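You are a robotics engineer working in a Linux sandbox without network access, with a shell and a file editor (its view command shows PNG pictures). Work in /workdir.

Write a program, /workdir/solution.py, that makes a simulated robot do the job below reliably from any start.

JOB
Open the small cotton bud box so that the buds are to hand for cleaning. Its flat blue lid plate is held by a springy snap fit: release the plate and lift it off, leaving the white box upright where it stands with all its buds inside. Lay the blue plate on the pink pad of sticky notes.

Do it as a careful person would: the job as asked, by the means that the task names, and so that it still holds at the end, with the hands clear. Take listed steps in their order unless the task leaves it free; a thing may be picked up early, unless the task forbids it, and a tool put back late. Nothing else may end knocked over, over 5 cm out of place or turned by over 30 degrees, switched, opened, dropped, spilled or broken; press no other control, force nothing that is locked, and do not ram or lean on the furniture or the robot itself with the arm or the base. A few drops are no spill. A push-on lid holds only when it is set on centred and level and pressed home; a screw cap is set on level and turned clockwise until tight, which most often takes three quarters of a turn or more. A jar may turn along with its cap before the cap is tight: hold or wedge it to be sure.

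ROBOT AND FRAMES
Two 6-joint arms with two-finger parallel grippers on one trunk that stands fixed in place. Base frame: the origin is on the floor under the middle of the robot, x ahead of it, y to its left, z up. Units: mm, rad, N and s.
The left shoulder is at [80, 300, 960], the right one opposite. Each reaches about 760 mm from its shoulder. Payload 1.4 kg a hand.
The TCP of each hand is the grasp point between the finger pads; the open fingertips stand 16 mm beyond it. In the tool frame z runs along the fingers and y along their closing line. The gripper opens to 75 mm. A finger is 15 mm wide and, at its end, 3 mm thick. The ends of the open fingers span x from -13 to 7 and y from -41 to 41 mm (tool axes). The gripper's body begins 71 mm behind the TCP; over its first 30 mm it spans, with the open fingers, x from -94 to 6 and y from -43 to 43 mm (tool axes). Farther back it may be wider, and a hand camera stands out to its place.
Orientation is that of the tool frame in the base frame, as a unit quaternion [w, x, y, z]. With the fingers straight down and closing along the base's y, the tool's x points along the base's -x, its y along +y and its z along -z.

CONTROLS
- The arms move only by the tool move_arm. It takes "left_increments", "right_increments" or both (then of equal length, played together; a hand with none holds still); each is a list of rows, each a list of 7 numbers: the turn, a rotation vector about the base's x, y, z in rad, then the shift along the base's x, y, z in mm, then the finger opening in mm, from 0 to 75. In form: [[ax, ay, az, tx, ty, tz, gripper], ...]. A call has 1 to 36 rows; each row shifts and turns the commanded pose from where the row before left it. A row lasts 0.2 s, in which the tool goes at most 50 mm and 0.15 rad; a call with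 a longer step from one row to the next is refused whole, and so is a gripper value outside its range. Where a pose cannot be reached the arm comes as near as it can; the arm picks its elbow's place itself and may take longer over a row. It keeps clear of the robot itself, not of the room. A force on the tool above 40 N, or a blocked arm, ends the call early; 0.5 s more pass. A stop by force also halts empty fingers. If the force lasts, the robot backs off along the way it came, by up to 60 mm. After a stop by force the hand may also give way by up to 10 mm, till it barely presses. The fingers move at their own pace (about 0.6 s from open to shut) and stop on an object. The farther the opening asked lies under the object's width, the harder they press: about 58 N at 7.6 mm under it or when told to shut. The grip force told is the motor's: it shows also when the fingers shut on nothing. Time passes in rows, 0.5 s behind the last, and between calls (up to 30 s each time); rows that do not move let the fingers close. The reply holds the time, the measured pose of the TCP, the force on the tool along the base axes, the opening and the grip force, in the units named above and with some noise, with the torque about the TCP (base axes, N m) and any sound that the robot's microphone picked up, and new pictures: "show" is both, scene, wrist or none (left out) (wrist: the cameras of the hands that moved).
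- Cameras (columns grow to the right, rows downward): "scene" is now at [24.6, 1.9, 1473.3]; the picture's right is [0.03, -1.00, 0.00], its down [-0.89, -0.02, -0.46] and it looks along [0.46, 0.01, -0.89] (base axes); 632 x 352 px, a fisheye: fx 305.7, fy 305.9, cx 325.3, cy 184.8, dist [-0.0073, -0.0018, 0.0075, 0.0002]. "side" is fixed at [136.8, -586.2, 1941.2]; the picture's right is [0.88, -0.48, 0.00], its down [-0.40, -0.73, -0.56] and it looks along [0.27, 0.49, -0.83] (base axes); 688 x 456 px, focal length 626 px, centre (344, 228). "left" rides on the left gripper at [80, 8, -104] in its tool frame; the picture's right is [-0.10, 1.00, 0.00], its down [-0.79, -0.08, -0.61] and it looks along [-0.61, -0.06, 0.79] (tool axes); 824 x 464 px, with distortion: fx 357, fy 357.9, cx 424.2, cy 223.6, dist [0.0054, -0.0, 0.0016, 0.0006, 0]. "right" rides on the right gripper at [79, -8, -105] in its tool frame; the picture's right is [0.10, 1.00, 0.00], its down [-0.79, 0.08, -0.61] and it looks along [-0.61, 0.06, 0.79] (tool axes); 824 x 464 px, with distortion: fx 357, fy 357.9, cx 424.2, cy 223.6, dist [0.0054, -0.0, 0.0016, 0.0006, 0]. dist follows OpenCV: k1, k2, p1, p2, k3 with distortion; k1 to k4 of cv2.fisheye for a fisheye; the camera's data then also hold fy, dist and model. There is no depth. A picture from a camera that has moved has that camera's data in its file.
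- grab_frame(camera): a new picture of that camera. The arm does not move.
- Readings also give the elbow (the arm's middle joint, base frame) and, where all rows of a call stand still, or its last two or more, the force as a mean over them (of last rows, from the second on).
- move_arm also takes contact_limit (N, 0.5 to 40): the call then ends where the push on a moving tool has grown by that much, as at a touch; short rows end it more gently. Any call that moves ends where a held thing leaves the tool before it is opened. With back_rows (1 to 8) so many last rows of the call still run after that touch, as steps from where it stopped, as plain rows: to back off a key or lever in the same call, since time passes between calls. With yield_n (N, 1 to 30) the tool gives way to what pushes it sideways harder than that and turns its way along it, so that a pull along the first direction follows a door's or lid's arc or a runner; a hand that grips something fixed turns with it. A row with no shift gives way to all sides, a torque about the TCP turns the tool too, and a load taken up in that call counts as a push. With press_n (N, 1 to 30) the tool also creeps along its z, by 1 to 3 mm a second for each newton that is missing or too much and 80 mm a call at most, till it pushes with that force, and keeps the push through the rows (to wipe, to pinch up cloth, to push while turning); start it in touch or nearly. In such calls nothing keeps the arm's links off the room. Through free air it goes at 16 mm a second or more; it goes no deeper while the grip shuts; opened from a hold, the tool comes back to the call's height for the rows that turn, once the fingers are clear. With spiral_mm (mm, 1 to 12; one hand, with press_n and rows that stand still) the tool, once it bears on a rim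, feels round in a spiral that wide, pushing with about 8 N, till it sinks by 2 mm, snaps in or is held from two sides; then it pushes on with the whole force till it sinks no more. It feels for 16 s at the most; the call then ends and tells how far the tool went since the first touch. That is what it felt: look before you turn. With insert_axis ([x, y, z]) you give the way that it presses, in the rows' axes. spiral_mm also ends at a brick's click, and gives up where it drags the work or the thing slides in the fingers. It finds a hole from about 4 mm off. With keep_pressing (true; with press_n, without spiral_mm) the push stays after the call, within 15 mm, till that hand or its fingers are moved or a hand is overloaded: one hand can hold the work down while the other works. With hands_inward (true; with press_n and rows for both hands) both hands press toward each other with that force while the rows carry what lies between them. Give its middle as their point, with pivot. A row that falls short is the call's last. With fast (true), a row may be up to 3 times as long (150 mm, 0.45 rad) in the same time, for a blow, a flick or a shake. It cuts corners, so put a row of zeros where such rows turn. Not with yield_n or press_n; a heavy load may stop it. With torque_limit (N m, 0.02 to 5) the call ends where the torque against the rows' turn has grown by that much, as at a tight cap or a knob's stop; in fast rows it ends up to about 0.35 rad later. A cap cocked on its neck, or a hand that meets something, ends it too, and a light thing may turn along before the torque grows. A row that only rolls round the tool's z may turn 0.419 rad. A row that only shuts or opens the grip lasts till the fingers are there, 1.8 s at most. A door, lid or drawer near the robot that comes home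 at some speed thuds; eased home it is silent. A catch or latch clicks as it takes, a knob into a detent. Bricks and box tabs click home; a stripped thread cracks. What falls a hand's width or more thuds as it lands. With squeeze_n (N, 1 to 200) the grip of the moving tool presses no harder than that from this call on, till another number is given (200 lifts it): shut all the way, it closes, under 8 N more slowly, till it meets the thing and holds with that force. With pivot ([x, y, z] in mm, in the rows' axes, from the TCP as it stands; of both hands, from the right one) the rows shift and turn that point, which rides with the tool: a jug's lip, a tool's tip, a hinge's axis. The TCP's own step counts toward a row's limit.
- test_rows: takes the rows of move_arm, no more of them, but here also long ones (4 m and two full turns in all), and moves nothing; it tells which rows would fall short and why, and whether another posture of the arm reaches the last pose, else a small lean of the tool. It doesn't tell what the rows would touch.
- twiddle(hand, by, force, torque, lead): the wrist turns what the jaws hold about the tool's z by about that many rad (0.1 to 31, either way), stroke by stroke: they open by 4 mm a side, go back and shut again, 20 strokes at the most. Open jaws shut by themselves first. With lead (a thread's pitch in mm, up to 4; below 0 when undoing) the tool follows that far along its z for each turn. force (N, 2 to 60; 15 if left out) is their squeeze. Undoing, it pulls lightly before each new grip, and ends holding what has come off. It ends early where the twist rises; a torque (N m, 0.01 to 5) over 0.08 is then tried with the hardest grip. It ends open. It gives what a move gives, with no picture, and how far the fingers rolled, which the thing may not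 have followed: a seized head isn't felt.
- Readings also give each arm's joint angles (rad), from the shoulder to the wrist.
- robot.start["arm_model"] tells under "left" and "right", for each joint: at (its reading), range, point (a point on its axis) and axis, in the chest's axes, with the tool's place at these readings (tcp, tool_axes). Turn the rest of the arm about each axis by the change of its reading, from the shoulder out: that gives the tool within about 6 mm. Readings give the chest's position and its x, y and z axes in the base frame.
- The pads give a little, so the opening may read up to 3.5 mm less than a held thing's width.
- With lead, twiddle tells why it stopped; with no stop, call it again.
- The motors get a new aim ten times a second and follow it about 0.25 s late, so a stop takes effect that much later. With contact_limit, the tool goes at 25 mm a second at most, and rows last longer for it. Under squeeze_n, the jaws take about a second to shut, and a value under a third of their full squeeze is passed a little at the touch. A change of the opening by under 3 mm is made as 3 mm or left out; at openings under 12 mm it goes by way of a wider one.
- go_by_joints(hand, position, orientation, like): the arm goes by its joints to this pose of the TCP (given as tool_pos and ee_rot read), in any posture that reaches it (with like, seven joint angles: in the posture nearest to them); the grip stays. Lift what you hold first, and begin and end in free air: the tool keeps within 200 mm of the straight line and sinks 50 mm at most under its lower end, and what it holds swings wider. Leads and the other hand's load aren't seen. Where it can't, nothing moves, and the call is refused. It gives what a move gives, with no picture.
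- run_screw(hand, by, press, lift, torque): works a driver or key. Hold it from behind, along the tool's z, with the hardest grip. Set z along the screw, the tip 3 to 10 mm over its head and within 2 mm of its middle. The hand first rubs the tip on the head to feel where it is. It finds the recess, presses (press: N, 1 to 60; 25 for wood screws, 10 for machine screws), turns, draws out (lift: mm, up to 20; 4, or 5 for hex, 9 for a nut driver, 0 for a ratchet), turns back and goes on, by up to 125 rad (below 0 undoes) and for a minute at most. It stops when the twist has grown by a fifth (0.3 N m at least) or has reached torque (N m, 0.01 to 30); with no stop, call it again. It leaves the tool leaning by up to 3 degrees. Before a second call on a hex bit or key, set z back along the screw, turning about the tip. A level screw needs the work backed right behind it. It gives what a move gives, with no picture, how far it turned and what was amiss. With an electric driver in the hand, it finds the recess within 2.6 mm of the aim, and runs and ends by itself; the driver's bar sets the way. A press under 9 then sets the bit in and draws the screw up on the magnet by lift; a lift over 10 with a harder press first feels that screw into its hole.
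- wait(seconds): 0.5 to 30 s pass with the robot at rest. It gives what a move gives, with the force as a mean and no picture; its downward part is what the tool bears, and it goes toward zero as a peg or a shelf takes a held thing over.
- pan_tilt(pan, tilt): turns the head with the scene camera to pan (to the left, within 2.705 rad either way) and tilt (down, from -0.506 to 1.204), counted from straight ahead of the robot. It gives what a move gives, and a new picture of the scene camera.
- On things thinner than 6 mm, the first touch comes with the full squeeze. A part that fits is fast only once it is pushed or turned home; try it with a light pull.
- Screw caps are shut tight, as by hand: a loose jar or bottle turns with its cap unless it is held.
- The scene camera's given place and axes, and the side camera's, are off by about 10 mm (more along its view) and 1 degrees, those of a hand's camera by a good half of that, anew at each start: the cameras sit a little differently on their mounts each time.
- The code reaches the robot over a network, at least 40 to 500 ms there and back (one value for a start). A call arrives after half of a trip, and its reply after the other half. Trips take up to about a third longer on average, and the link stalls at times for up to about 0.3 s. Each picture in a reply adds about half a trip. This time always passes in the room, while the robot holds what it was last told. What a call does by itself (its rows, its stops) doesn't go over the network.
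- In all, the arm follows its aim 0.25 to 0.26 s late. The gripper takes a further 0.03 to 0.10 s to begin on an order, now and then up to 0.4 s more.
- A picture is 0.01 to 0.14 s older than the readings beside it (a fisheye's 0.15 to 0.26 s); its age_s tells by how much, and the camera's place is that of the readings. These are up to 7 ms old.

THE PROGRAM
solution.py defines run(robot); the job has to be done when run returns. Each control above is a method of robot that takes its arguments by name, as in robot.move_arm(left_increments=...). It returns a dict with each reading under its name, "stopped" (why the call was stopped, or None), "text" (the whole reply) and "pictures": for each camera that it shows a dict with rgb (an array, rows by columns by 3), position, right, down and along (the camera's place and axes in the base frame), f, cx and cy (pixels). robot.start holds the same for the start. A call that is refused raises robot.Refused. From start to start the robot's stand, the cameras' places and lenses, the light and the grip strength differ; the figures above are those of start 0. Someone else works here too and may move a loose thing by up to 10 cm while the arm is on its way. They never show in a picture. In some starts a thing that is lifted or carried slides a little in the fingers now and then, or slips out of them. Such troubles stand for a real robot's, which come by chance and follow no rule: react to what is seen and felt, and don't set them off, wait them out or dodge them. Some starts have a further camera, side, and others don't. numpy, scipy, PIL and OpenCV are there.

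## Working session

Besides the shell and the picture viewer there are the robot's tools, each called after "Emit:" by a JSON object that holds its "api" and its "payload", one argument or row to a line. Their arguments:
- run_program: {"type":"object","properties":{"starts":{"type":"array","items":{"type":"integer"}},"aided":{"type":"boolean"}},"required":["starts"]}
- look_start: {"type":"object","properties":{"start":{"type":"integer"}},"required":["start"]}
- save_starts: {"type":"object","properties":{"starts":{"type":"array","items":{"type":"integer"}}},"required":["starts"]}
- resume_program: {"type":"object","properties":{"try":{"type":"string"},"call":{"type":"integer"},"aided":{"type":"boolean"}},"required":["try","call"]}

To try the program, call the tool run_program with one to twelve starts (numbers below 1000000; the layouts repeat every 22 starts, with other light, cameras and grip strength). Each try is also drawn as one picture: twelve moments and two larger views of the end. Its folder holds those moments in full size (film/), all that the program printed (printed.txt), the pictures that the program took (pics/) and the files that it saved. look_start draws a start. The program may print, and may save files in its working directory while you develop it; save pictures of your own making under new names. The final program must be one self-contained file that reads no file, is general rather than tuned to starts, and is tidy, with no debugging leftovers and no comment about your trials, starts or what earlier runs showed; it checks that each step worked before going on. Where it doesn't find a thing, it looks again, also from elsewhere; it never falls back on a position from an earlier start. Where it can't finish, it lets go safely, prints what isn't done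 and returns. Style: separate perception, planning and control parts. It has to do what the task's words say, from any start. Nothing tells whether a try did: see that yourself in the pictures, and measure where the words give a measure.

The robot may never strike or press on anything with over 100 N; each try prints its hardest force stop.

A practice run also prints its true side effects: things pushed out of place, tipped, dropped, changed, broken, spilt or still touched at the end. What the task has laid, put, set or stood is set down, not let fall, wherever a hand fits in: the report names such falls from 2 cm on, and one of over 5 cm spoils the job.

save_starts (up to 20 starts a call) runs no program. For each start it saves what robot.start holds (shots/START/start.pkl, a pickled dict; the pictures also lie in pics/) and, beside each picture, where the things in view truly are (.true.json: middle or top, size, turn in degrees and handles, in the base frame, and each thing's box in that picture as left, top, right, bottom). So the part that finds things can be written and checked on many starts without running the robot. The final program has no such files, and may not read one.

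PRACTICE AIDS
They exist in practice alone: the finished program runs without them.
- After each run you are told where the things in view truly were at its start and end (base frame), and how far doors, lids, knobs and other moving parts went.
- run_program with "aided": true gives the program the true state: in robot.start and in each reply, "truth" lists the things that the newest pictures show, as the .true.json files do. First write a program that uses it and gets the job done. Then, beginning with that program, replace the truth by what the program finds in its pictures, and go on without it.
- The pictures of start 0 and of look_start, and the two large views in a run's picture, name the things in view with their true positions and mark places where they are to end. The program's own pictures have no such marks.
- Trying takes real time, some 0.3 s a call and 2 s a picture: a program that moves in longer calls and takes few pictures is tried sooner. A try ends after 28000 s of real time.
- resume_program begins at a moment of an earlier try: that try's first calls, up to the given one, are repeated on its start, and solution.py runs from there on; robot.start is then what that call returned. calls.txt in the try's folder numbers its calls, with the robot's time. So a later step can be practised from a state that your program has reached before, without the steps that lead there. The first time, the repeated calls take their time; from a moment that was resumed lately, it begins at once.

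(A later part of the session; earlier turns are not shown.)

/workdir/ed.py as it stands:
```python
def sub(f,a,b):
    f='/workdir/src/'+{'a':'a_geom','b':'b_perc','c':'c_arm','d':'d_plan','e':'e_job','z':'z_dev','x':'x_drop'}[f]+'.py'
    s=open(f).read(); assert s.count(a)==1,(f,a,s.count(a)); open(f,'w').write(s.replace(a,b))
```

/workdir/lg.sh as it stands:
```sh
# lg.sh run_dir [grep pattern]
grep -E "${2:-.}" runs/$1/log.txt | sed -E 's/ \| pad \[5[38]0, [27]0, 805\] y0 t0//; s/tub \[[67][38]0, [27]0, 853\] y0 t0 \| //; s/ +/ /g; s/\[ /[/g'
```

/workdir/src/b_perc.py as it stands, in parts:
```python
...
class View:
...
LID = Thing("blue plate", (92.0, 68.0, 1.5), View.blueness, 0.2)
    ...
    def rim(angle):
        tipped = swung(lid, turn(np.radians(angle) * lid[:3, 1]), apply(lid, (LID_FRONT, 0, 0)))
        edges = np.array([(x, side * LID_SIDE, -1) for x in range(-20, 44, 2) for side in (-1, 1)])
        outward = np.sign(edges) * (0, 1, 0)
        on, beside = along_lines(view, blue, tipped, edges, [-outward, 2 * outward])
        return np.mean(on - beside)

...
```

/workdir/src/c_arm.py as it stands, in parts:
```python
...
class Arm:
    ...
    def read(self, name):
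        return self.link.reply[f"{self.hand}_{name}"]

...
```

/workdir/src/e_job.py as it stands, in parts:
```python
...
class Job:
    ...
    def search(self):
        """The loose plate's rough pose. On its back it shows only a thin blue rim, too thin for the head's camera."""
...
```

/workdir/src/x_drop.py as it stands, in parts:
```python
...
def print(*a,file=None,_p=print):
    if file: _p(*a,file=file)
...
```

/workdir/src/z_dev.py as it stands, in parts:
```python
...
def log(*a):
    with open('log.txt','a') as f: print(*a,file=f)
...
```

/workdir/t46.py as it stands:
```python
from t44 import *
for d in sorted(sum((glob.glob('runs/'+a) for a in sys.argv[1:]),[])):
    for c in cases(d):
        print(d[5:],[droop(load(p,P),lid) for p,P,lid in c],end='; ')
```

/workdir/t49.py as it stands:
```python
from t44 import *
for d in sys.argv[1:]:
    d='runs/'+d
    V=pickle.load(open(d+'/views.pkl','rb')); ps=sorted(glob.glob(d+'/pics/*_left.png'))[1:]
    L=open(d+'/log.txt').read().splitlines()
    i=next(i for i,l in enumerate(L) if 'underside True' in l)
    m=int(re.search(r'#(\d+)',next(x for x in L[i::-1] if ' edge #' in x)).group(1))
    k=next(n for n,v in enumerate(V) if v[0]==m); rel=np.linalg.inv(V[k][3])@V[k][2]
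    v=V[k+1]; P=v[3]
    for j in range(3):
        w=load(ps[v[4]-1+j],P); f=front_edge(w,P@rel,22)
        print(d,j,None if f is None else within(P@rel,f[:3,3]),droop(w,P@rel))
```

Emit:
{"api": "run_program", "payload": {
  "starts": [58,60,62,63,64,65]
}}

```text
start 58: the program ran to its end; ended at 139 s after 96 calls; force stops 0; side effects: none; picture: runs/059_start58/film.png
truly, at the start (base frame, mm): cotton bud box middle [730.0, 20.0, 921.0], turned 0.0 degrees; black USB plug middle [593.0, 193.0, 804.0], turned -59.0 degrees; black USB lead middle [618.0, 361.0, 802.0]; inspection lamp switch middle [580.0, 540.0, 822.0], turned to 0.0 degrees (shut 0.0, open 14.0); white USB lead middle [574.0, 555.0, 809.0]; second white USB plug middle [694.0, 439.0, 804.0], turned -23.0 degrees; sticky notes middle [580.0, 20.0, 805.0], turned 0.0 degrees; inspection lamp middle [650.0, 573.0, 955.0], turned 20.0 degrees; dark grey laptop middle [614.0, 230.0, 521.0], turned -90.0 degrees; toner tub lid middle [730.0, 20.0, 907.0], turned 0.0 degrees; cotton bud box lid middle [730.0, 20.0, 932.0], turned 0.0 degrees; beige toner tub middle [730.0, 20.0, 853.0], turned 0.0 degrees; second black USB plug middle [836.0, 284.0, 804.0], turned -42.0 degrees; black laptop lid middle [618.0, 192.0, 510.0], turned to -0.0 degrees (shut 0.0, open 135.0)
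truly, at the end (base frame, mm): cotton bud box middle [732.0, 22.0, 921.0], turned 3.0 degrees; black USB plug middle [593.0, 193.0, 804.0], turned -59.0 degrees; black USB lead middle [618.0, 361.0, 802.0]; toner tub lid middle [730.0, 20.0, 907.0], turned 0.0 degrees; cotton bud box lid middle [575.0, 19.0, 812.0], turned -2.0 degrees; sticky notes middle [590.0, 18.0, 805.0], turned 6.0 degrees; beige toner tub middle [730.0, 20.0, 853.0], turned 0.0 degrees; second white USB plug middle [694.0, 439.0, 804.0], turned -23.0 degrees; second black USB plug middle [836.0, 284.0, 804.0], turned -42.0 degrees; inspection lamp middle [650.0, 573.0, 955.0], turned 20.0 degrees; inspection lamp switch middle [580.0, 540.0, 822.0], turned to 0.0 degrees (shut 0.0, open 14.0); pen pot middle [910.0, 200.0, 849.0], turned 0.0 degrees; white USB lead middle [574.0, 555.0, 809.0]
truly, parts that move: inspection lamp switch turns from 0 (shut) to 14 (open) degrees: 0 at the start, 0 to 0 on the way, 0 at the end; black laptop lid turns from 0 (shut) to 135 (open) degrees: -0 at the start, -0 to -0 on the way, -0 at the end
Done: the box is open and its plate lies on the pad.

start 60: the program ran to its end; ended at 153 s after 101 calls; force stops 0; side effects: none; picture: runs/059_start60/film.png
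truly, at the start (base frame, mm): cotton bud box middle [680.0, 20.0, 921.0], turned 0.0 degrees; black USB plug middle [543.0, 193.0, 804.0], turned -59.0 degrees; black USB lead middle [568.0, 361.0, 802.0]; inspection lamp switch middle [530.0, 540.0, 822.0], turned to 0.0 degrees (shut 0.0, open 14.0); second white USB plug middle [644.0, 439.0, 804.0], turned -23.0 degrees; white USB lead middle [524.0, 555.0, 809.0]; sticky notes middle [530.0, 20.0, 805.0], turned 0.0 degrees; inspection lamp middle [600.0, 573.0, 955.0], turned 20.0 degrees; second black USB plug middle [786.0, 284.0, 804.0], turned -42.0 degrees; toner tub lid middle [680.0, 20.0, 907.0], turned 0.0 degrees; cotton bud box lid middle [680.0, 20.0, 932.0], turned 0.0 degrees; beige toner tub middle [680.0, 20.0, 853.0], turned 0.0 degrees; dark grey laptop middle [564.0, 230.0, 521.0], turned -90.0 degrees; black laptop lid middle [568.0, 192.0, 510.0], turned to -0.0 degrees (shut 0.0, open 135.0); black laptop middle [568.0, 192.0, 497.0], turned -91.0 degrees
truly, at the end (base frame, mm): cotton bud box middle [682.0, 23.0, 921.0], turned 5.0 degrees; black USB plug middle [543.0, 193.0, 804.0], turned -59.0 degrees; toner tub lid middle [680.0, 20.0, 907.0], turned 0.0 degrees; black USB lead middle [568.0, 361.0, 802.0]; beige toner tub middle [680.0, 20.0, 853.0], turned 0.0 degrees; cotton bud box lid middle [528.0, 19.0, 812.0], turned 0.0 degrees; sticky notes middle [548.0, 17.0, 805.0], turned -1.0 degrees; second white USB plug middle [644.0, 439.0, 804.0], turned -23.0 degrees; second black USB plug middle [786.0, 284.0, 804.0], turned -42.0 degrees; inspection lamp middle [600.0, 573.0, 955.0], turned 20.0 degrees; pen pot middle [860.0, 200.0, 849.0], turned 0.0 degrees;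 white USB lead middle [524.0, 555.0, 809.0]
truly, parts that move: inspection lamp switch turns from 0 (shut) to 14 (open) degrees: 0 at the start, 0 to 0 on the way, 0 at the end; black laptop lid turns from 0 (shut) to 135 (open) degrees: -0 at the start, -0 to -0 on the way, -0 at the end
Done: the box is open and its plate lies on the pad.

start 62: the program ran to its end; ended at 166 s after 116 calls; force stops 0; side effects: none; picture: runs/059_start62/film.png
truly, at the start (base frame, mm): cotton bud box middle [680.0, 20.0, 921.0], turned 0.0 degrees; black USB lead middle [568.0, 361.0, 802.0]; black USB plug middle [543.0, 193.0, 804.0], turned -59.0 degrees; inspection lamp switch middle [530.0, 540.0, 822.0], turned to 0.0 degrees (shut 0.0, open 14.0); white USB lead middle [524.0, 555.0, 809.0]; second white USB plug middle [644.0, 439.0, 804.0], turned -23.0 degrees; inspection lamp middle [600.0, 573.0, 955.0], turned 20.0 degrees; sticky notes middle [530.0, 20.0, 805.0], turned 0.0 degrees; second black USB plug middle [786.0, 284.0, 804.0], turned -42.0 degrees; toner tub lid middle [680.0, 20.0, 907.0], turned 0.0 degrees; cotton bud box lid middle [680.0, 20.0, 932.0], turned 0.0 degrees; beige toner tub middle [680.0, 20.0, 853.0], turned 0.0 degrees; dark grey laptop middle [564.0, 230.0, 521.0], turned -90.0 degrees; black laptop lid middle [568.0, 192.0, 510.0], turned to -0.0 degrees (shut 0.0, open 135.0); black laptop middle [568.0, 192.0, 497.0], turned -91.0 degrees
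truly, at the end (base frame, mm): cotton bud box middle [683.0, 23.0, 921.0], turned 3.0 degrees; black USB plug middle [543.0, 193.0, 804.0], turned -59.0 degrees; toner tub lid middle [680.0, 20.0, 907.0], turned 0.0 degrees; black USB lead middle [568.0, 361.0, 802.0]; cotton bud box lid middle [542.0, 27.0, 812.0], turned 179.0 degrees; beige toner tub middle [680.0, 20.0, 853.0], turned 0.0 degrees; sticky notes middle [530.0, 20.0, 805.0], turned 0.0 degrees; second white USB plug middle [644.0, 439.0, 804.0], turned -23.0 degrees; second black USB plug middle [786.0, 284.0, 804.0], turned -42.0 degrees; pen pot middle [860.0, 200.0, 849.0], turned 0.0 degrees; inspection lamp middle [600.0, 573.0, 955.0], turned 20.0 degrees; white USB lead middle [524.0, 555.0, 809.0]
truly, parts that move: inspection lamp switch turns from 0 (shut) to 14 (open) degrees: 0 at the start, 0 to 0 on the way, 0 at the end; black laptop lid turns from 0 (shut) to 135 (open) degrees: -0 at the start, -0 to -0 on the way, -0 at the end; dark grey laptop lid turns from 0 (shut) to 135 (open) degrees: 92 at the start, 92 to 92 on the way, 92 at the end; dark grey laptop power key slides from 0 (shut) to 1 (open) mm: -0 at the start, -0 to -0 on the way, -0 at the end
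Setback: the right arm was stopped (stopped in row 17 (left hand): the held thing left the tool; the commanded pose is now the measured one).
Done: the box is open and its plate lies on the pad.

start 63: the program ran to its end; ended at 165 s after 103 calls; force stops 0; side effects: none; picture: runs/059_start63/film.png
truly, at the start (base frame, mm): cotton bud box middle [680.0, 20.0, 921.0], turned 0.0 degrees; black USB plug middle [543.0, 193.0, 804.0], turned -59.0 degrees; black USB lead middle [568.0, 361.0, 802.0]; inspection lamp switch middle [530.0, 540.0, 822.0], turned to 0.0 degrees (shut 0.0, open 14.0); white USB lead middle [524.0, 555.0, 809.0]; second white USB plug middle [644.0, 439.0, 804.0], turned -23.0 degrees; sticky notes middle [530.0, 20.0, 805.0], turned 0.0 degrees; inspection lamp middle [600.0, 573.0, 955.0], turned 20.0 degrees; second black USB plug middle [786.0, 284.0, 804.0], turned -42.0 degrees; toner tub lid middle [680.0, 20.0, 907.0], turned 0.0 degrees; cotton bud box lid middle [680.0, 20.0, 932.0], turned 0.0 degrees; beige toner tub middle [680.0, 20.0, 853.0], turned 0.0 degrees; dark grey laptop middle [564.0, 230.0, 521.0], turned -90.0 degrees; black laptop lid middle [568.0, 192.0, 510.0], turned to -0.0 degrees (shut 0.0, open 135.0); black laptop middle [568.0, 192.0, 497.0], turned -91.0 degrees
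truly, at the end (base frame, mm): cotton bud box middle [682.0, 26.0, 921.0], turned -1.0 degrees; black USB plug middle [543.0, 193.0, 804.0], turned -59.0 degrees; toner tub lid middle [680.0, 20.0, 907.0], turned 0.0 degrees; black USB lead middle [568.0, 361.0, 802.0]; cotton bud box lid middle [531.0, 23.0, 812.0], turned -1.0 degrees; beige toner tub middle [680.0, 20.0, 853.0], turned 0.0 degrees; sticky notes middle [536.0, 16.0, 805.0], turned 1.0 degrees; second white USB plug middle [644.0, 439.0, 804.0], turned -23.0 degrees; second black USB plug middle [786.0, 284.0, 804.0], turned -42.0 degrees; inspection lamp middle [600.0, 573.0, 955.0], turned 20.0 degrees; pen pot middle [860.0, 200.0, 849.0], turned 0.0 degrees; white USB lead middle [524.0, 555.0, 809.0]
truly, parts that move: inspection lamp switch turns from 0 (shut) to 14 (open) degrees: 0 at the start, 0 to 0 on the way, 0 at the end; black laptop lid turns from 0 (shut) to 135 (open) degrees: -0 at the start, -0 to -0 on the way, -0 at the end
Done: the box is open and its plate lies on the pad.

start 64: the program ran to its end; ended at 212 s after 133 calls; force stops 0; side effects: none; picture: runs/059_start64/film.png
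truly, at the start (base frame, mm): cotton bud box middle [680.0, 20.0, 921.0], turned 0.0 degrees; black USB plug middle [543.0, 193.0, 804.0], turned -59.0 degrees; black USB lead middle [568.0, 361.0, 802.0]; inspection lamp switch middle [530.0, 540.0, 822.0], turned to 0.0 degrees (shut 0.0, open 14.0); second white USB plug middle [644.0, 439.0, 804.0], turned -23.0 degrees; white USB lead middle [524.0, 555.0, 809.0]; sticky notes middle [530.0, 20.0, 805.0], turned 0.0 degrees; inspection lamp middle [600.0, 573.0, 955.0], turned 20.0 degrees; second black USB plug middle [786.0, 284.0, 804.0], turned -42.0 degrees; toner tub lid middle [680.0, 20.0, 907.0], turned 0.0 degrees; cotton bud box lid middle [680.0, 20.0, 932.0], turned 0.0 degrees; beige toner tub middle [680.0, 20.0, 853.0], turned 0.0 degrees; dark grey laptop middle [564.0, 230.0, 521.0], turned -90.0 degrees; black laptop lid middle [568.0, 192.0, 510.0], turned to -0.0 degrees (shut 0.0, open 135.0); black laptop middle [568.0, 192.0, 497.0], turned -91.0 degrees
truly, at the end (base frame, mm): cotton bud box middle [681.0, 21.0, 921.0], turned 0.0 degrees; black USB plug middle [543.0, 193.0, 804.0], turned -59.0 degrees; toner tub lid middle [680.0, 20.0, 907.0], turned 0.0 degrees; black USB lead middle [568.0, 361.0, 802.0]; cotton bud box lid middle [548.0, 26.0, 812.0], turned -1.0 degrees; beige toner tub middle [680.0, 20.0, 853.0], turned 0.0 degrees; sticky notes middle [548.0, 21.0, 805.0], turned -1.0 degrees; second white USB plug middle [644.0, 439.0, 804.0], turned -23.0 degrees; second black USB plug middle [786.0, 284.0, 804.0], turned -42.0 degrees; inspection lamp middle [600.0, 573.0, 955.0], turned 20.0 degrees; pen pot middle [860.0, 200.0, 849.0], turned 0.0 degrees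; white USB lead middle [524.0, 555.0, 809.0]
truly, parts that move: inspection lamp switch turns from 0 (shut) to 14 (open) degrees: 0 at the start, 0 to 0 on the way, 0 at the end; black laptop lid turns from 0 (shut) to 135 (open) degrees: -0 at the start, -0 to -0 on the way, -0 at the end; dark grey laptop lid turns from 0 (shut) to 135 (open) degrees: 92 at the start, 92 to 92 on the way, 92 at the end
Setback: the left arm was stopped (stopped in row 16 (left hand): the held thing left the tool; the commanded pose is now the measured one).
Done: the box is open and its plate lies on the pad.

start 65: the program ran to its end; ended at 181 s after 111 calls; force stops 0; side effects: none; picture: runs/059_start65/film.png
truly, at the start (base frame, mm): cotton bud box middle [680.0, 20.0, 921.0], turned 0.0 degrees; black USB plug middle [543.0, 193.0, 804.0], turned -59.0 degrees; black USB lead middle [568.0, 361.0, 802.0]; inspection lamp switch middle [530.0, 540.0, 822.0], turned to 0.0 degrees (shut 0.0, open 14.0); second white USB plug middle [644.0, 439.0, 804.0], turned -23.0 degrees; white USB lead middle [524.0, 555.0, 809.0]; sticky notes middle [530.0, 20.0, 805.0], turned 0.0 degrees; inspection lamp middle [600.0, 573.0, 955.0], turned 20.0 degrees; second black USB plug middle [786.0, 284.0, 804.0], turned -42.0 degrees; toner tub lid middle [680.0, 20.0, 907.0], turned 0.0 degrees; cotton bud box lid middle [680.0, 20.0, 932.0], turned 0.0 degrees; beige toner tub middle [680.0, 20.0, 853.0], turned 0.0 degrees; dark grey laptop middle [564.0, 230.0, 521.0], turned -90.0 degrees; black laptop lid middle [568.0, 192.0, 510.0], turned to -0.0 degrees (shut 0.0, open 135.0); black laptop middle [568.0, 192.0, 497.0], turned -91.0 degrees
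truly, at the end (base frame, mm): cotton bud box middle [682.0, 22.0, 921.0], turned 1.0 degrees; black USB plug middle [543.0, 193.0, 804.0], turned -59.0 degrees; toner tub lid middle [680.0, 20.0, 907.0], turned 0.0 degrees; black USB lead middle [568.0, 361.0, 802.0]; cotton bud box lid middle [531.0, 23.0, 812.0], turned -1.0 degrees; beige toner tub middle [680.0, 20.0, 853.0], turned 0.0 degrees; sticky notes middle [535.0, 16.0, 805.0], turned 1.0 degrees; second white USB plug middle [644.0, 439.0, 804.0], turned -23.0 degrees; second black USB plug middle [786.0, 284.0, 804.0], turned -42.0 degrees; inspection lamp middle [600.0, 573.0, 955.0], turned 20.0 degrees; pen pot middle [860.0, 200.0, 849.0], turned 0.0 degrees; white USB lead middle [524.0, 555.0, 809.0]
truly, parts that move: inspection lamp switch turns from 0 (shut) to 14 (open) degrees: 0 at the start, 0 to 0 on the way, 0 at the end; black laptop lid turns from 0 (shut) to 135 (open) degrees: -0 at the start, -0 to -0 on the way, -0 at the end; dark grey laptop lid turns from 0 (shut) to 135 (open) degrees: 92 at the start, 92 to 92 on the way, 92 at the end
Done: the box is open and its plate lies on the pad.
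```

```bash
cd /workdir && for s in 58 60 63 64 65; do echo "--- $s"; sh lg.sh 059_start$s | cut -c1-170 | sed -n '/pushed/,/== check/p' | sed 's/ lag.*//' | grep -v -E '^ -> |find_pad|pink pad|padfront|want \[-(80|2[0-9][0-9]|55)' | head -16; done | cut -c1-110
```

```text
--- 58
== pushed 64
 edge #82 t117 moved [-2.3 -0.5 1.7] roll 2.0 tip [-26.7 0.2 -11.7] [16. -0.4 -1.6]
 droop 0
 move #83 t120 want [-25.3 -0. 42.3] [42. -0. -0.] got [-22.8 -1.2 46. ] [41.4 -0.6 -0.4]
 grip left 58.0 -> 67.6 g8.5 #84 t121 tip [547.8 7.9 865.4] 
 move #85 t123 want [-25.3 -0. 31.3] [42. -0. -0.] got [-21.5 -3.6 41.1] [40.5 -0.7 -1.5]
 move #86 t125 want [-30.8 -0. 15.6] [42. -0. -0.] got [-29.1 -1. 20.3] [41.3 -0.4 -0.6]
 move #87 t127 want [-32.7 -0. -1. ] [42. -0. -0.] got [-33.6 0.7 -1.7] [41.8 -0.3 -0.2]
 grip left 75.0 -> 75.1 g0.1 #88 t128 tip [535.1 11.6 814.6] 
 move #89 t130 want [-52.8 1.7 21.1] [42.5 0.5 0.2] got [-53.3 2.8 22. ] [42.6 0.8 0.5]
== lay #89 t130 
 locate blue plate #91 t131 [568.9 2.7 821.9] [-0.7 1.7 -5.1] moved [-0.5 -5.4 -2.1] tip [-81.6 1.7 81.8]
 padround True 0.31
== check #92 t131 
--- 60
== pushed 62
 edge #83 t121 moved [5. 0.1 2.8] roll 1.0 tip [-34. -0.4 -12.8] [16. -0.3 -1.1]
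 droop 44
 move #84 t125 want [13.6 0. 85.2] [42. 0. -0.] got [12.9 -0.5 84.9] [42. -0.2 -0. ]
 grip left 58.0 -> 67.6 g8.2 #85 t126 tip [547.5 19.1 893.4] 
 move #86 t127 want [13.6 0. 74.2] [42. 0. -0.] got [12.1 0.6 73.1] [42. 0.1 0.2]
 move #87 t129 want [-1. 0. 67.1] [42. 0. -0.] got [2.1 -0.1 73. ] [41. 0.2 -0.5]
 move #88 t131 want [-13.9 -0. 57.2] [42. 0. -0.] got [-5.8 -0. 70.7] [39.4 0.3 -1.2]
 move #89 t133 want [-24.5 0. 44.9] [42. 0. -0.] got [-8.7 -2.5 66.4] [37.6 0.2 -1.7]
 move #90 t136 want [-32.5 0. 30.7] [42. 0. -0.] got [-28.8 -3.2 35.8] [40.8 -0.6 -1.1]
 move #91 t138 want [-37.3 -0. 15.2] [42. 0. -0.] got [-34.8 -2.5 19.8] [40.8 -0.8 -1.2]
 move #92 t140 want [-39. 0. -1.] [42. 0. -0.] got [-37.1 -3. 2.1] [41.3 -0.7 -1. ]
 grip left 75.0 -> 75.0 g0.2 #93 t142 tip [496.8 16.6 809.6] 
== lay #94 t144 
 locate blue plate #96 t145 [531.6 19.7 813.8] [0.2 0.1 1.1] moved [-3. 0.4 0.7] tip [-76.6 1.3 78.5]
 padround True 0.30
--- 63
== pushed 62
 edge #86 t135 moved [1.6 -0.6 1.3] roll 1.1 tip [-30.6 0.3 -11.3] [16. -0.5 -1.8]
 droop 30
 move #87 t138 want [-2.6 -0. 74.7] [42. 0. 0.] got [-2.3 -0.7 74.8] [42. 0.4 0.1]
 grip left 58.0 -> 67.6 g8.6 #88 t139 tip [536.2 22.3 882.5] 
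 move #89 t140 want [-2.6 -0. 63.7] [42. 0. 0.] got [-2.4 -0. 65.6] [41.7 -0.1 0. ]
 move #90 t142 want [-14.3 -0. 54. ] [42. 0. 0.] got [-9.3 -0.1 60.5] [40.5 0.2 -0.6]
 move #91 t144 want [-24. -0. 42.2] [42. 0. 0.] got [-16.9 -1.2 53.4] [40. -0.3 -1.1]
 move #92 t147 want [-31.1 -0. 28.7] [42. 0. 0.] got [-27.7 -2.5 34.8] [40.8 -0.6 -0.9]
 move #93 t149 want [-35.5 -0. 14.2] [42. 0. 0.] got [-32.1 -1.9 19.4] [40.9 -0.5 -1. ]
 move #94 t151 want [-37. -0. -1.] [42. 0. 0.] got [-36. -1.2 3.2] [41.4 -0.3 -0.9]
 grip left 75.0 -> 74.9 g0.2 #95 t152 tip [502.2 20.9 811.2] 
 move #96 t154 want [-54. -1.3 29.2] [41.4 -0.5 -1. ] got [-53.1 -1.5 29.7] [41. -0.6 -1.2]
== lay #96 t154 
 locate blue plate #98 t156 [537.4 23.4 816.6] [-0.1 -0.7 -0.5] moved [-0.7 0.5 4.1] tip [-79.8 -2.6 71.8]
 padround True 0.45
--- 64
== pushed 64
 edge #85 t130 moved [6.2 -0.8 4.5] roll 1.5 tip [-35.2 0.6 -14.5] [16. -0.2 -0.8]
 droop 54
 move #86 t134 want [26.9 0. 90.2] [42. -0. -0.] got [23.9 1.9 88. ] [42.7 -0.1 0.3]
 grip left 58.0 -> 67.5 g9.5 #87 t135 tip [553. 18.3 894.6] 
 move #88 t137 want [26.9 0. 79.2] [42. -0. -0.] got [23.5 0.5 75.8] [42.5 0.2 0.6]
 move #89 t138 want [11.3 -0. 74.8] [42. -0. -0.] got [10.6 0.7 75. ] [41.7 0.2 0.1]
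 move #90 t140 want [-3.2 0. 67.4] [42. -0. -0.] got [0.3 0.5 74.3] [40.6 0.1 -0.6]
 move #91 t142 want [-15.9 0. 57.3] [42. -0. -0.] got [-6.3 -1. 73.2] [38.7 0.3 -0.9]
 move #92 t145 want [-26.3 0. 44.9] [42. -0. -0.] got [-7.3 -3. 70.7] [36.2 0.5 -1.7]
 move #93 t148 want [-34. -0. 30.6] [42. -0. -0.] got [-12.6 -4.7 66.8] [35.2 1. -1.8]
 !! move: the left arm was stopped (stopped in row 16 (left hand): the held thing left the tool; the commanded
 !! lay: the left arm was stopped (stopped in row 16 (left hand): the held thing left the tool; the commanded 
== withdraw #94 t152 
 grip left 75.0 -> 75.0 g0.1 #95 t154 tip [485.2 17.7 821.4] 
 move #96 t156 want [-73.5 -1.7 49.4] [42.1 -0. 0.6] got [-73.4 0.8 50.2] [42.1 0.3 0.8]
--- 65
== pushed 64
 move #92 t149 want [-79.9 115.4 79.8] [50.3 -1.3 -1.6] got [-76.7 115.5 84.8] [49.4 -1.4 -1.8]
 edge #95 t153 moved [0.6 -0.6 1.7] roll 1.6 tip [-29.6 0.2 -11.7] [16. -0.6 -2. ]
 droop 24
 move #96 t156 want [-8.6 -0. 69.1] [42. -0. -0.] got [-8.6 -1.4 67.2] [42.1 -0.2 -0.5]
 grip left 58.0 -> 67.5 g8.0 #97 t157 tip [524.9 18.1 880.3] 
 move #98 t158 want [-8.6 -0. 58.1] [42. -0. -0.] got [-9.2 0.4 57.5] [42.1 0.3 0.4]
 move #99 t160 want [-20.2 0. 46. ] [42. -0. -0.] got [-13.6 -0.6 53.2] [40.3 0.7 -0.3]
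 move #100 t163 want [-28.9 0. 31.6] [42. -0. -0.] got [-24.5 -2.3 36.7] [40.7 0.1 -0.8]
 move #101 t165 want [-34.3 -0. 15.7] [42. -0. -0.] got [-32.7 -2.1 18.3] [41.4 -0.1 -0.6]
 move #102 t167 want [-36.1 -0. -1. ] [42. -0. -0.] got [-34.2 -1.5 3.8] [41.5 -0.3 -0.4]
 grip left 75.0 -> 75.1 g0.0 #103 t168 tip [499.9 16.9 816.2] 
 move #104 t171 want [-51.3 -2.1 29.5] [41.2 -0.4 -0.6] got [-51.6 -1.8 27.3] [41.3 0.1 0. ]
== lay #104 t171 
 locate blue plate #106 t172 [531.7 17.8 818.7] [-0.3 0.3 -0.6] moved [-1.5 -1.4 1.5] tip [-79.4 -0.1 71. ]
 padround True 0.48
```

```bash
cd /workdir && python - <<'EOF'
from ed import sub
sub('b','return best if rim(best) > LID.level else 0','return best if rim(best) > LID.level / 2 else 0')
EOF
python t46.py '055*' '054*' '053*' '046*' | tr ';' '\n' | grep -v '0, 0, 0' | tr '\n' ';'; echo; python t49.py 059_start58 057_start58 057_start63 058_start66
```

```text
 053_start51 [0, 4, 4]; 054_start56 [0, 2, 2]; 055_start60 [2, 0, 0]; 055_start61 [0, 22, 22]; 055_start68 [0, 10, 10]; ;
runs/059_start58 0 [ 4.3 -2.1  3.1] 14
runs/059_start58 1 [ 4.1 -2.1  3.1] 14
runs/059_start58 2 [-1.2 -2.6  1.9] 10
runs/057_start58 0 [ 3.4 -1.1 -0.3] 0
runs/057_start58 1 [ 3.4 -1.1 -0.4] 0
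runs/057_start58 2 [ 3.9 -1.1  0.2] 0
runs/057_start63 0 [-0.7  0.2  1.5] 8
runs/057_start63 1 [0.2 0.3 1.1] 8
runs/057_start63 2 [-0.2  0.2  1.7] 8
runs/058_start66 0 [ 2.  -0.8  1.3] 10
runs/058_start66 1 [ 1.3 -0.9  1.4] 10
runs/058_start66 2 [ 1.  -0.9  1.6] 10
```

```bash
cd /workdir && sh lg.sh 055_start67 | sed 's/ lag.*//' | cut -c1-200 | sed -n '1,95p'
```

```text
 shift [-9.6 -4.8 2.4]
 shift [-12.4 4.3 1.8]
== raise_arms #6 t11 
== withdraw #6 t11 
 grip left 75.0 -> 74.9 g0.2 #7 t13 tip [573.3 226.4 1064.9] 
== withdraw #7 t13 
 spot blue plate [739.5 1.6 925.1] [0. 0. -0.]
 spot pink pad [611.3 5.4 777.8] [0. 0. 1.2]
 grip left 75.0 -> 74.9 g0.1 #14 t22 tip [573.8 226.1 1065.4] 
 grip right 0 -> 0.0 g38.2 #15 t23 tip [573.2 -225.4 1061.8] 
 locate blue plate #17 t27 [733.5 23.4 928.7] [0.5 1.6 1.3] moved [-5.9 21.8 3.6] tip [-112. -27.9 78.7]
 -> [735.7 22.8 931.4] skew right [-0.5 -1.6 0. ]
 pry angles [2. 46. 74.]
 locate blue plate #19 t30 [736.6 20.2 931.4] [-0.1 -0.4 1.1] moved [0.9 -2.6 0. ] tip [-55.8 -18. 59.8]
 -> [736.2 20.4 931.1] skew right [-0.3 -1.1 0. ]
 pry angles [2. 46. 74.]
== sight_with_prier #20 t32 
 move #21 t35 want [-179.8 -0. 81. ] [42.4 0.1 0.2] got [-180.7 0.2 81.2] [42.9 0.3 0.6]
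 locate blue plate #22 t35 [737. 33.2 917.1] [-0.5 2.9 3. ] moved [1.1 12.8 -14. ] tip [-186.9 -7.2 84.7]
 -> [741.6 34. 926.6] skew left [0.6 -2.9 -0. ]
 move #23 t38 want [-113.6 0.2 58.8] [30.1 0.2 0.5] got [-113.4 -0.1 59.5] [30.1 0.5 0.5]
 locate blue plate #24 t38 [742.2 31. 926.2] [-0.6 -0.1 3.2] moved [0.5 -3. -0.4] tip [-115.2 2.7 56.4]
 -> [742. 31.6 925.9] skew left [1.2 -2.8 -0. ]
 move #25 t42 want [-72.1 0.6 1.9] [9.1 0.1 0.6] got [-71.2 -0.3 7.8] [8.5 -0.1 -0. ]
 edge #26 t42 moved [-1.5 -9.4 -2.6] roll -1.2 tip [-69.6 8.4 10.7] [8.3 -0. 0.5]
 move #27 t44 want [-74. -0. -10.] [9. 0. 0.] got [-74.2 1.5 -8.9] [8.9 0.1 0.1]
 move #28 t47 want [-51. -0. -21.] [9. 0. 0.] got [-53.4 1.4 -19.3] [8.9 -0.1 0.1]
 edge #29 t47 moved [1.3 2.2 0.1] roll -1.5 tip [-54.8 -0.6 -19.4] [8.9 -0. 0.3]
 move #30 t49 want [-71.6 -1.4 -11.7] [9. 0. 0.] got [-72. -0.8 -13.7] [8.9 0.2 0.1]
 move #31 t52 want [-48.6 -1.4 -22.7] [9. 0. 0.] got [-50.9 0.1 -20.1] [8.9 0. -0.1]
 edge #32 t52 moved [0.2 0. 0.1] roll -1.5 tip [-51.1 0.1 -20.2] [8.9 0. -0.1]
 slide [8.6 0.4 -4.3] -> [701.3 20.9 900.4]
 edge #34 t54 moved [0.1 -0.6 -0.1] roll -1.7 tip [-41.4 0. -23. ] [8.7 0.1 0.1]
 grip left 58.0 -> 66.2 g12.5 #35 t62 tip [702. 21. 900.1] 
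 grip left 55.0 -> 65.5 g57.1 #36 t63 tip [702.1 21.2 900.1] 
== grip_walls #36 t63 
 bear right tip [737.3 -13.5 918.1] cmd [-5.7 10.7 1.6] [0.1 -0.1 1.6] 
 bear left tip [700. 18.7 898. ] cmd [-26.4 -3.2 -68.8] [6.2 10. -3.5] 
 bear right tip [736.3 -12.5 918.1] cmd [-9.7 17.7 2. ] [0.1 0. 2.7] 
== brace #42 t75 
 grip right 5 -> 6.1 g0.1 #43 t76 tip [736.3 -11.8 922.2] 
 grip right 9 -> 10.1 g0.0 #44 t78 tip [736.2 -11.7 923.3] 
 grip right 13 -> 11.9 g0.1 #45 t79 tip [736.1 -11.3 924.3] 
 grip right 17 -> 15.8 g0.2 #46 t80 tip [735.8 -11.2 926. ] 
 grip right 21 -> 19.4 g0.0 #47 t82 tip [735.2 -10.9 928. ] 
 bear right tip [735.8 -11.7 928.7] cmd [-5.4 8.7 0.8] [-0.1 0. 1.3] 
 bear left tip [704.4 23.7 908.2] cmd [-1.9 -1.1 -2.2] [0.6 0.7 -0.6] 
 bear right tip [736.4 -13.1 928.8] cmd [-0.9 1.5 1.4] [0. 0.2 0.2] 
== ease #50 t87 
 grip right 0 -> 0.0 g43.8 #52 t90 tip [735.6 -29. 921.9] 
 bear right tip [734.5 -8.3 922.7] cmd [-4.9 8.7 -2.9] [0.2 0.1 1.5] 
 bear left tip [699.8 22.6 897.9] cmd [-31.8 -13.2 -77.3] [6.1 11.6 -5.7] 
 bear right tip [733.7 -6.7 922.3] cmd [-11.1 18.2 -1.9] [0.2 0.1 2.9] 
== brace #57 t99 
 grip right 5 -> 5.8 g0.1 #58 t100 tip [734. -7.2 924.7] 
 grip right 9 -> 9.7 g0.1 #59 t102 tip [734.5 -7.4 924.4] 
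 grip right 13 -> 11.5 g0.1 #60 t103 tip [734.4 -7.4 925.2] 
 grip right 17 -> 16.2 g0.0 #61 t104 tip [734.3 -6.7 927.8] 
 grip right 21 -> 19.8 g0.0 #62 t105 tip [733.7 -6.6 929.5] 
 bear right tip [734. -7.5 930.2] cmd [-7.1 11.9 0.9] [0.1 -0.2 1.7] 
 bear left tip [706. 27.6 909.3] cmd [-2.9 -2.7 -2.2] [0.7 0.7 -0.7] 
 bear right tip [734.8 -8.5 931.4] cmd [-1. 0.9 0.9] [0. 0.2 0.2] 
== ease #65 t111 
 grip right 0 -> 0.0 g41.6 #67 t114 tip [736.5 -29. 923.7] 
 bear right tip [732.8 -5.1 919.9] cmd [-5.2 8.7 0.2] [0.2 0.4 1.5] 
 !! bear: the left arm was stopped (stopped in row 4 (left hand): the arm was blocked; the commanded pose is now the measured one)
 !! brace: the left arm was stopped (stopped in row 4 (left hand): the arm was blocked; the commanded pose is now the measured one)
 !! pry: the left arm was stopped (stopped in row 4 (left hand): the arm was blocked; the commanded pose is now the measured one)
 !! release: the left arm was stopped (stopped in row 4 (left hand): the arm was blocked; the commanded pose is now the measured one)
== withdraw #74 t130 
 grip left 75.0 -> 74.9 g0.0 #75 t132 tip [701.6 26. 901. ] 
 move #76 t134 want [-80.5 4.2 -8.8] [7.8 1. 0.9] got [-82.2 2.7 -18.2] [9.4 0.1 1.8]
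 move #77 t136 want [-100.4 4.2 28.9] [7.8 1. 0.9] got [-101.4 2.8 21.6] [9.4 -0.2 1.9]
 move #78 t139 want [-157. 207.8 153.8] [15.4 -12.8 1.7] got [-160.9 208.3 142.8] [17.1 -13.6 2.4]
== withdraw #78 t139 
 spot blue plate [729.4 9.3 933.3] [0. 0. 0.]
 spot pink pad [613.6 6.1 774.3] [0. 0. 0.1]
 grip left 75.0 -> 74.9 g0.2 #85 t148 tip [570.6 226.8 1061.6] 
 grip right 0 -> 0.0 g42.2 #86 t149 tip [579. -234.1 1073.7] 
 locate blue plate #88 t153 [736.3 31.2 930.7] [0.2 0.4 2. ] moved [6.9 21.9 -2.5] tip [-119.9 -36.4 90.5]
 -> [737. 31. 931.5] skew right [-0.5 -1.5 0. ]
 pry angles [2. 42. 70.]
 locate blue plate #90 t156 [737.5 28.6 931.6] [-0.2 -0.4 1.8] moved [0.4 -2.4 0.1] tip [-51.3 -22.6 60.1]
 -> [737. 28.8 931.3] skew right [-0.3 -1.1 0. ]
 pry angles [2. 42. 70.]
== sight_with_prier #91 t158 
 move #92 t161 want [-179.9 -0.1 81. ] [42.4 0.2 0.3] got [-183.5 -0.1 76. ] [44. -1.3 0.5]
 locate blue plate #93 t161 [742.1 44.1 926.1] [0.6 0.3 3.8] moved [5.6 15.1 -5.2] tip [-189.9 -7.6 79.3]
 -> [742.6 43.2 926.9] skew left [0.6 -3.1 -0. ]
 move #94 t164 want [-114.9 -0.3 55.3] [32.7 -0.4 -0.8] got [-114.9 -1.7 54.5] [33.1 -1.6 -0.8]
 locate blue plate #95 t164 [743.7 40. 926. ] [-0.6 -0.1 3.9] moved [1. -3.3 -0.9] tip [-115.9 1.5 55.5]
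 -> [743.6 40.6 925.7] skew left [1.1 -2.9 -0. ]
 move #96 t168 want [-72.1 0.5 1.9] [9.1 0.1 0.6] got [-75.5 -2. -1.4] [10.1 -0.5 1.1]
 edge #97 t168 moved [-1.8 -9.6 -2.2] roll -1.1 tip [-73.6 7.1 1.1] [10. -0.5 1.6]
 move #98 t170 want [-74. -0. -10.] [9. -0. -0.] got [-75.1 -0.2 -9. ] [9.3 -0.5 0.1]
```

```bash
cd /workdir && cat > t50.py <<'EOF'
import re,glob
rows=[]
for d in sorted(glob.glob('runs/04[3-9]*')+glob.glob('runs/05*')):
    try: L=open(d+'/log.txt').read().splitlines()
    except OSError: continue
    for i,l in enumerate(L):
        if l.startswith('== grip_walls'):
            g=[x for x in L[max(0,i-5):i] if 'grip left' in x][-2:]
            if len(g)<2: continue
            w=[float(re.search(r'-> ([\d.]+)',x).group(1)) for x in g]
            e=next(x for x in L[i::-1] if ' edge #' in x); m=re.search(r'tip \[([^\]]*)\]',e); tip=[float(v) for v in m.group(1).split()]
            early=any('pop' in x for x in L[max(0,i-4):i])
            res='early' if early else None; rounds=0; last=None
            for x in L[i+1:]:
                if res: break
                if x.startswith('== brace'): rounds+=1
                if 'grip right' in x: last=x.split()[2]
                if 'heard' in x and 'pop' in x: res=f'r{rounds}@{last}'
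                if '!! pry' in x or '!! release' in x: res='FAIL'
            rows.append((w[0],w[1],tip,res,d[5:]))
for r in sorted(rows):
    if r[0]>=65.9 or not (r[3] and (r[3].startswith('r1') or r[3]=='early' or r[3].startswith('r0'))): print(r)
import collections
print(sorted(collections.Counter(r[0] for r in rows).items()),len(rows))
EOF
python t50.py
```

```text
(65.9, 65.6, [-44.3, -0.2, -21.7], 'early', '059_start62')
(65.9, 65.6, [-42.8, -0.1, -21.7], 'early', '055_start62')
(65.9, 65.6, [-42.7, -0.1, -21.7], 'early', '058_start62')
(66.0, 65.3, [-42.5, -1.4, -23.8], 'FAIL', '047_start26')
(66.0, 65.3, [-41.6, -1.7, -23.5], 'FAIL', '048_start26')
(66.0, 65.3, [-41.2, -1.4, -23.1], 'FAIL', '046_start26')
(66.2, 65.3, [-44.6, 0.4, -21.7], 'early', '057_start62')
(66.2, 65.3, [-40.6, -2.3, -22.8], 'FAIL', '049_start26')
(66.2, 65.5, [-41.4, 0.0, -23.0], 'FAIL', '055_start67')
(66.2, 65.6, [-42.3, -0.2, -21.3], 'early', '056_start62')
[(65.5, 28), (65.6, 20), (65.7, 23), (65.8, 15), (65.9, 3), (66.0, 3), (66.2, 4)] 96
```

```bash
cd /workdir && cat >> t50.py <<'EOF'
print()
import numpy as np
for r in sorted(rows,key=lambda r:r[2][0]): print(f"{r[2][0]}/{r[2][2]}/y{r[2][1]}:{r[0]}:{r[3]}",end='  ')
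print()
# rejected grips
for d in sorted(glob.glob('runs/04[6-9]*')+glob.glob('runs/05*')):
    try: L=open(d+'/log.txt').read().splitlines()
    except OSError: continue
    k=next((i for i,l in enumerate(L) if l.startswith('== grip_walls')),None)
    if k is None: continue
    g=[(i,l) for i,l in enumerate(L[:k]) if 'grip left 58' in l]
    for i,l in g[:-1]:
        e=next(x for x in L[i::-1] if ' edge #' in x)
        print(d[5:],re.search(r'tip \[([^\]]*)\]',e).group(1),l.split()[4])
EOF
python t50.py | tail -n +12
```

```text
-44.6/-21.7/y0.4:66.2:early  -44.3/-21.7/y-0.2:65.9:early  -44.0/-23.0/y-0.6:65.6:r1@13  -43.9/-23.1/y0.2:65.6:r1@13  -43.9/-22.8/y1.5:65.6:r1@13  -43.7/-23.4/y-1.3:65.7:r1@9  -43.4/-23.5/y-2.0:65.6:r1@9  -43.4/-22.7/y-0.7:65.7:r1@13  -43.4/-23.2/y-0.6:65.5:r1@9  -43.3/-23.5/y-0.4:65.5:r1@9  -43.3/-22.7/y0.6:65.8:r1@9  -43.2/-22.6/y-1.4:65.7:r1@13  -43.1/-23.7/y-0.3:65.6:r1@9  -43.1/-23.7/y-1.8:65.6:r1@13  -43.1/-23.2/y0.1:65.6:r1@9  -43.1/-23.4/y0.2:65.7:early  -43.0/-23.1/y-0.5:65.6:r1@9  -43.0/-23.8/y-0.6:65.6:r1@9  -43.0/-22.6/y-0.3:65.6:r1@13  -43.0/-23.7/y0.8:65.8:r1@9  -42.9/-23.6/y-0.7:65.6:r1@9  -42.9/-23.2/y-1.1:65.7:r1@9  -42.9/-23.1/y-1.4:65.5:r1@13  -42.9/-22.7/y0.3:65.7:early  -42.9/-23.1/y-1.1:65.5:r1@9  -42.9/-23.6/y-0.5:65.5:r1@9  -42.8/-22.4/y0.7:65.7:early  -42.8/-22.7/y-0.4:65.5:early  -42.8/-23.3/y1.3:65.6:r1@9  -42.8/-21.7/y-0.1:65.9:early  -42.8/-23.0/y-0.7:65.7:r1@13  -42.8/-22.8/y-0.4:65.7:r1@13  -42.7/-23.6/y0.3:65.5:r1@13  -42.7/-23.6/y-0.1:65.5:r1@13  -42.7/-22.0/y-0.9:65.7:early  -42.7/-21.7/y-0.1:65.9:early  -42.7/-23.8/y-1.0:65.5:r1@9  -42.6/-23.3/y-0.4:65.5:r1@9  -42.6/-23.3/y-0.1:65.5:early  -42.6/-23.2/y-1.3:65.7:r1@13  -42.6/-22.9/y-0.3:65.8:early  -42.5/-22.3/y0.6:65.7:r1@9  -42.5/-23.5/y0.2:65.6:r1@9  -42.5/-23.8/y-1.4:66.0:FAIL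  -42.5/-23.5/y-0.8:65.5:r1@13  -42.5/-23.4/y-0.2:65.6:r1@13  -42.5/-23.7/y0.4:65.5:r1@13  -42.5/-22.9/y-0.3:65.5:early  -42.4/-22.2/y0.4:65.7:early  -42.4/-22.9/y-0.6:65.5:r1@9  -42.4/-23.2/y0.8:65.7:r1@9  -42.3/-21.3/y-0.2:66.2:early  -42.3/-23.4/y0.9:65.7:early  -42.3/-23.5/y-0.9:65.7:early  -42.2/-23.4/y0.4:65.6:early  -42.2/-23.1/y-0.2:65.8:early  -42.2/-23.7/y-1.0:65.8:r1@9  -42.2/-22.9/y-0.7:65.8:early  -42.2/-24.1/y0.8:65.8:r1@9  -42.2/-23.9/y-1.0:65.5:r1@9  -42.1/-23.7/y1.4:65.5:early  -42.1/-22.6/y0.2:65.7:r1@9  -42.1/-23.0/y-0.3:65.7:early  -42.1/-23.8/y-1.7:65.5:r1@9  -42.1/-23.6/y0.9:65.8:early  -42.0/-23.2/y-1.2:65.5:r1@13  -42.0/-23.0/y-1.9:65.5:r1@13  -42.0/-23.6/y-1.6:65.5:r1@13  -42.0/-23.7/y-0.3:65.5:r1@9  -41.9/-22.6/y0.1:65.8:r1@None  -41.9/-23.1/y-2.2:65.6:r1@13  -41.9/-22.3/y-0.5:65.7:early  -41.9/-22.9/y-0.6:65.7:r1@13  -41.8/-23.3/y-0.7:65.5:r1@13  -41.8/-23.1/y0.6:65.8:early  -41.8/-22.7/y0.0:65.7:early  -41.8/-23.5/y-0.9:65.6:r1@13  -41.8/-22.9/y-0.6:65.5:early  -41.7/-23.2/y0.8:65.6:r1@9  -41.7/-23.3/y-2.3:65.5:r1@13  -41.7/-24.2/y0.7:65.5:r1@9  -41.6/-23.5/y-1.7:66.0:FAIL  -41.6/-22.5/y-0.8:65.6:r1@13  -41.6/-22.3/y-1.9:65.8:early  -41.6/-22.4/y0.7:65.8:early  -41.4/-23.5/y-1.0:65.5:early  -41.4/-23.0/y0.0:66.2:FAIL  -41.4/-23.5/y-0.7:65.7:early  -41.4/-22.4/y-2.1:65.5:early  -41.3/-21.7/y0.6:65.7:early  -41.2/-23.1/y-1.4:66.0:FAIL  -40.9/-23.4/y1.6:65.8:early  -40.9/-22.7/y-1.2:65.6:early  -40.8/-22.2/y-1.4:65.8:early  -40.6/-22.8/y-2.3:66.2:FAIL  -40.4/-22.6/y0.4:65.8:early  
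046_start25 -41.9  -0.4 -22.1 66.4
053_start51 -42.    0.1 -23.7 66.3
057_start62 -43.   -0.8 -21.7 67.0
```

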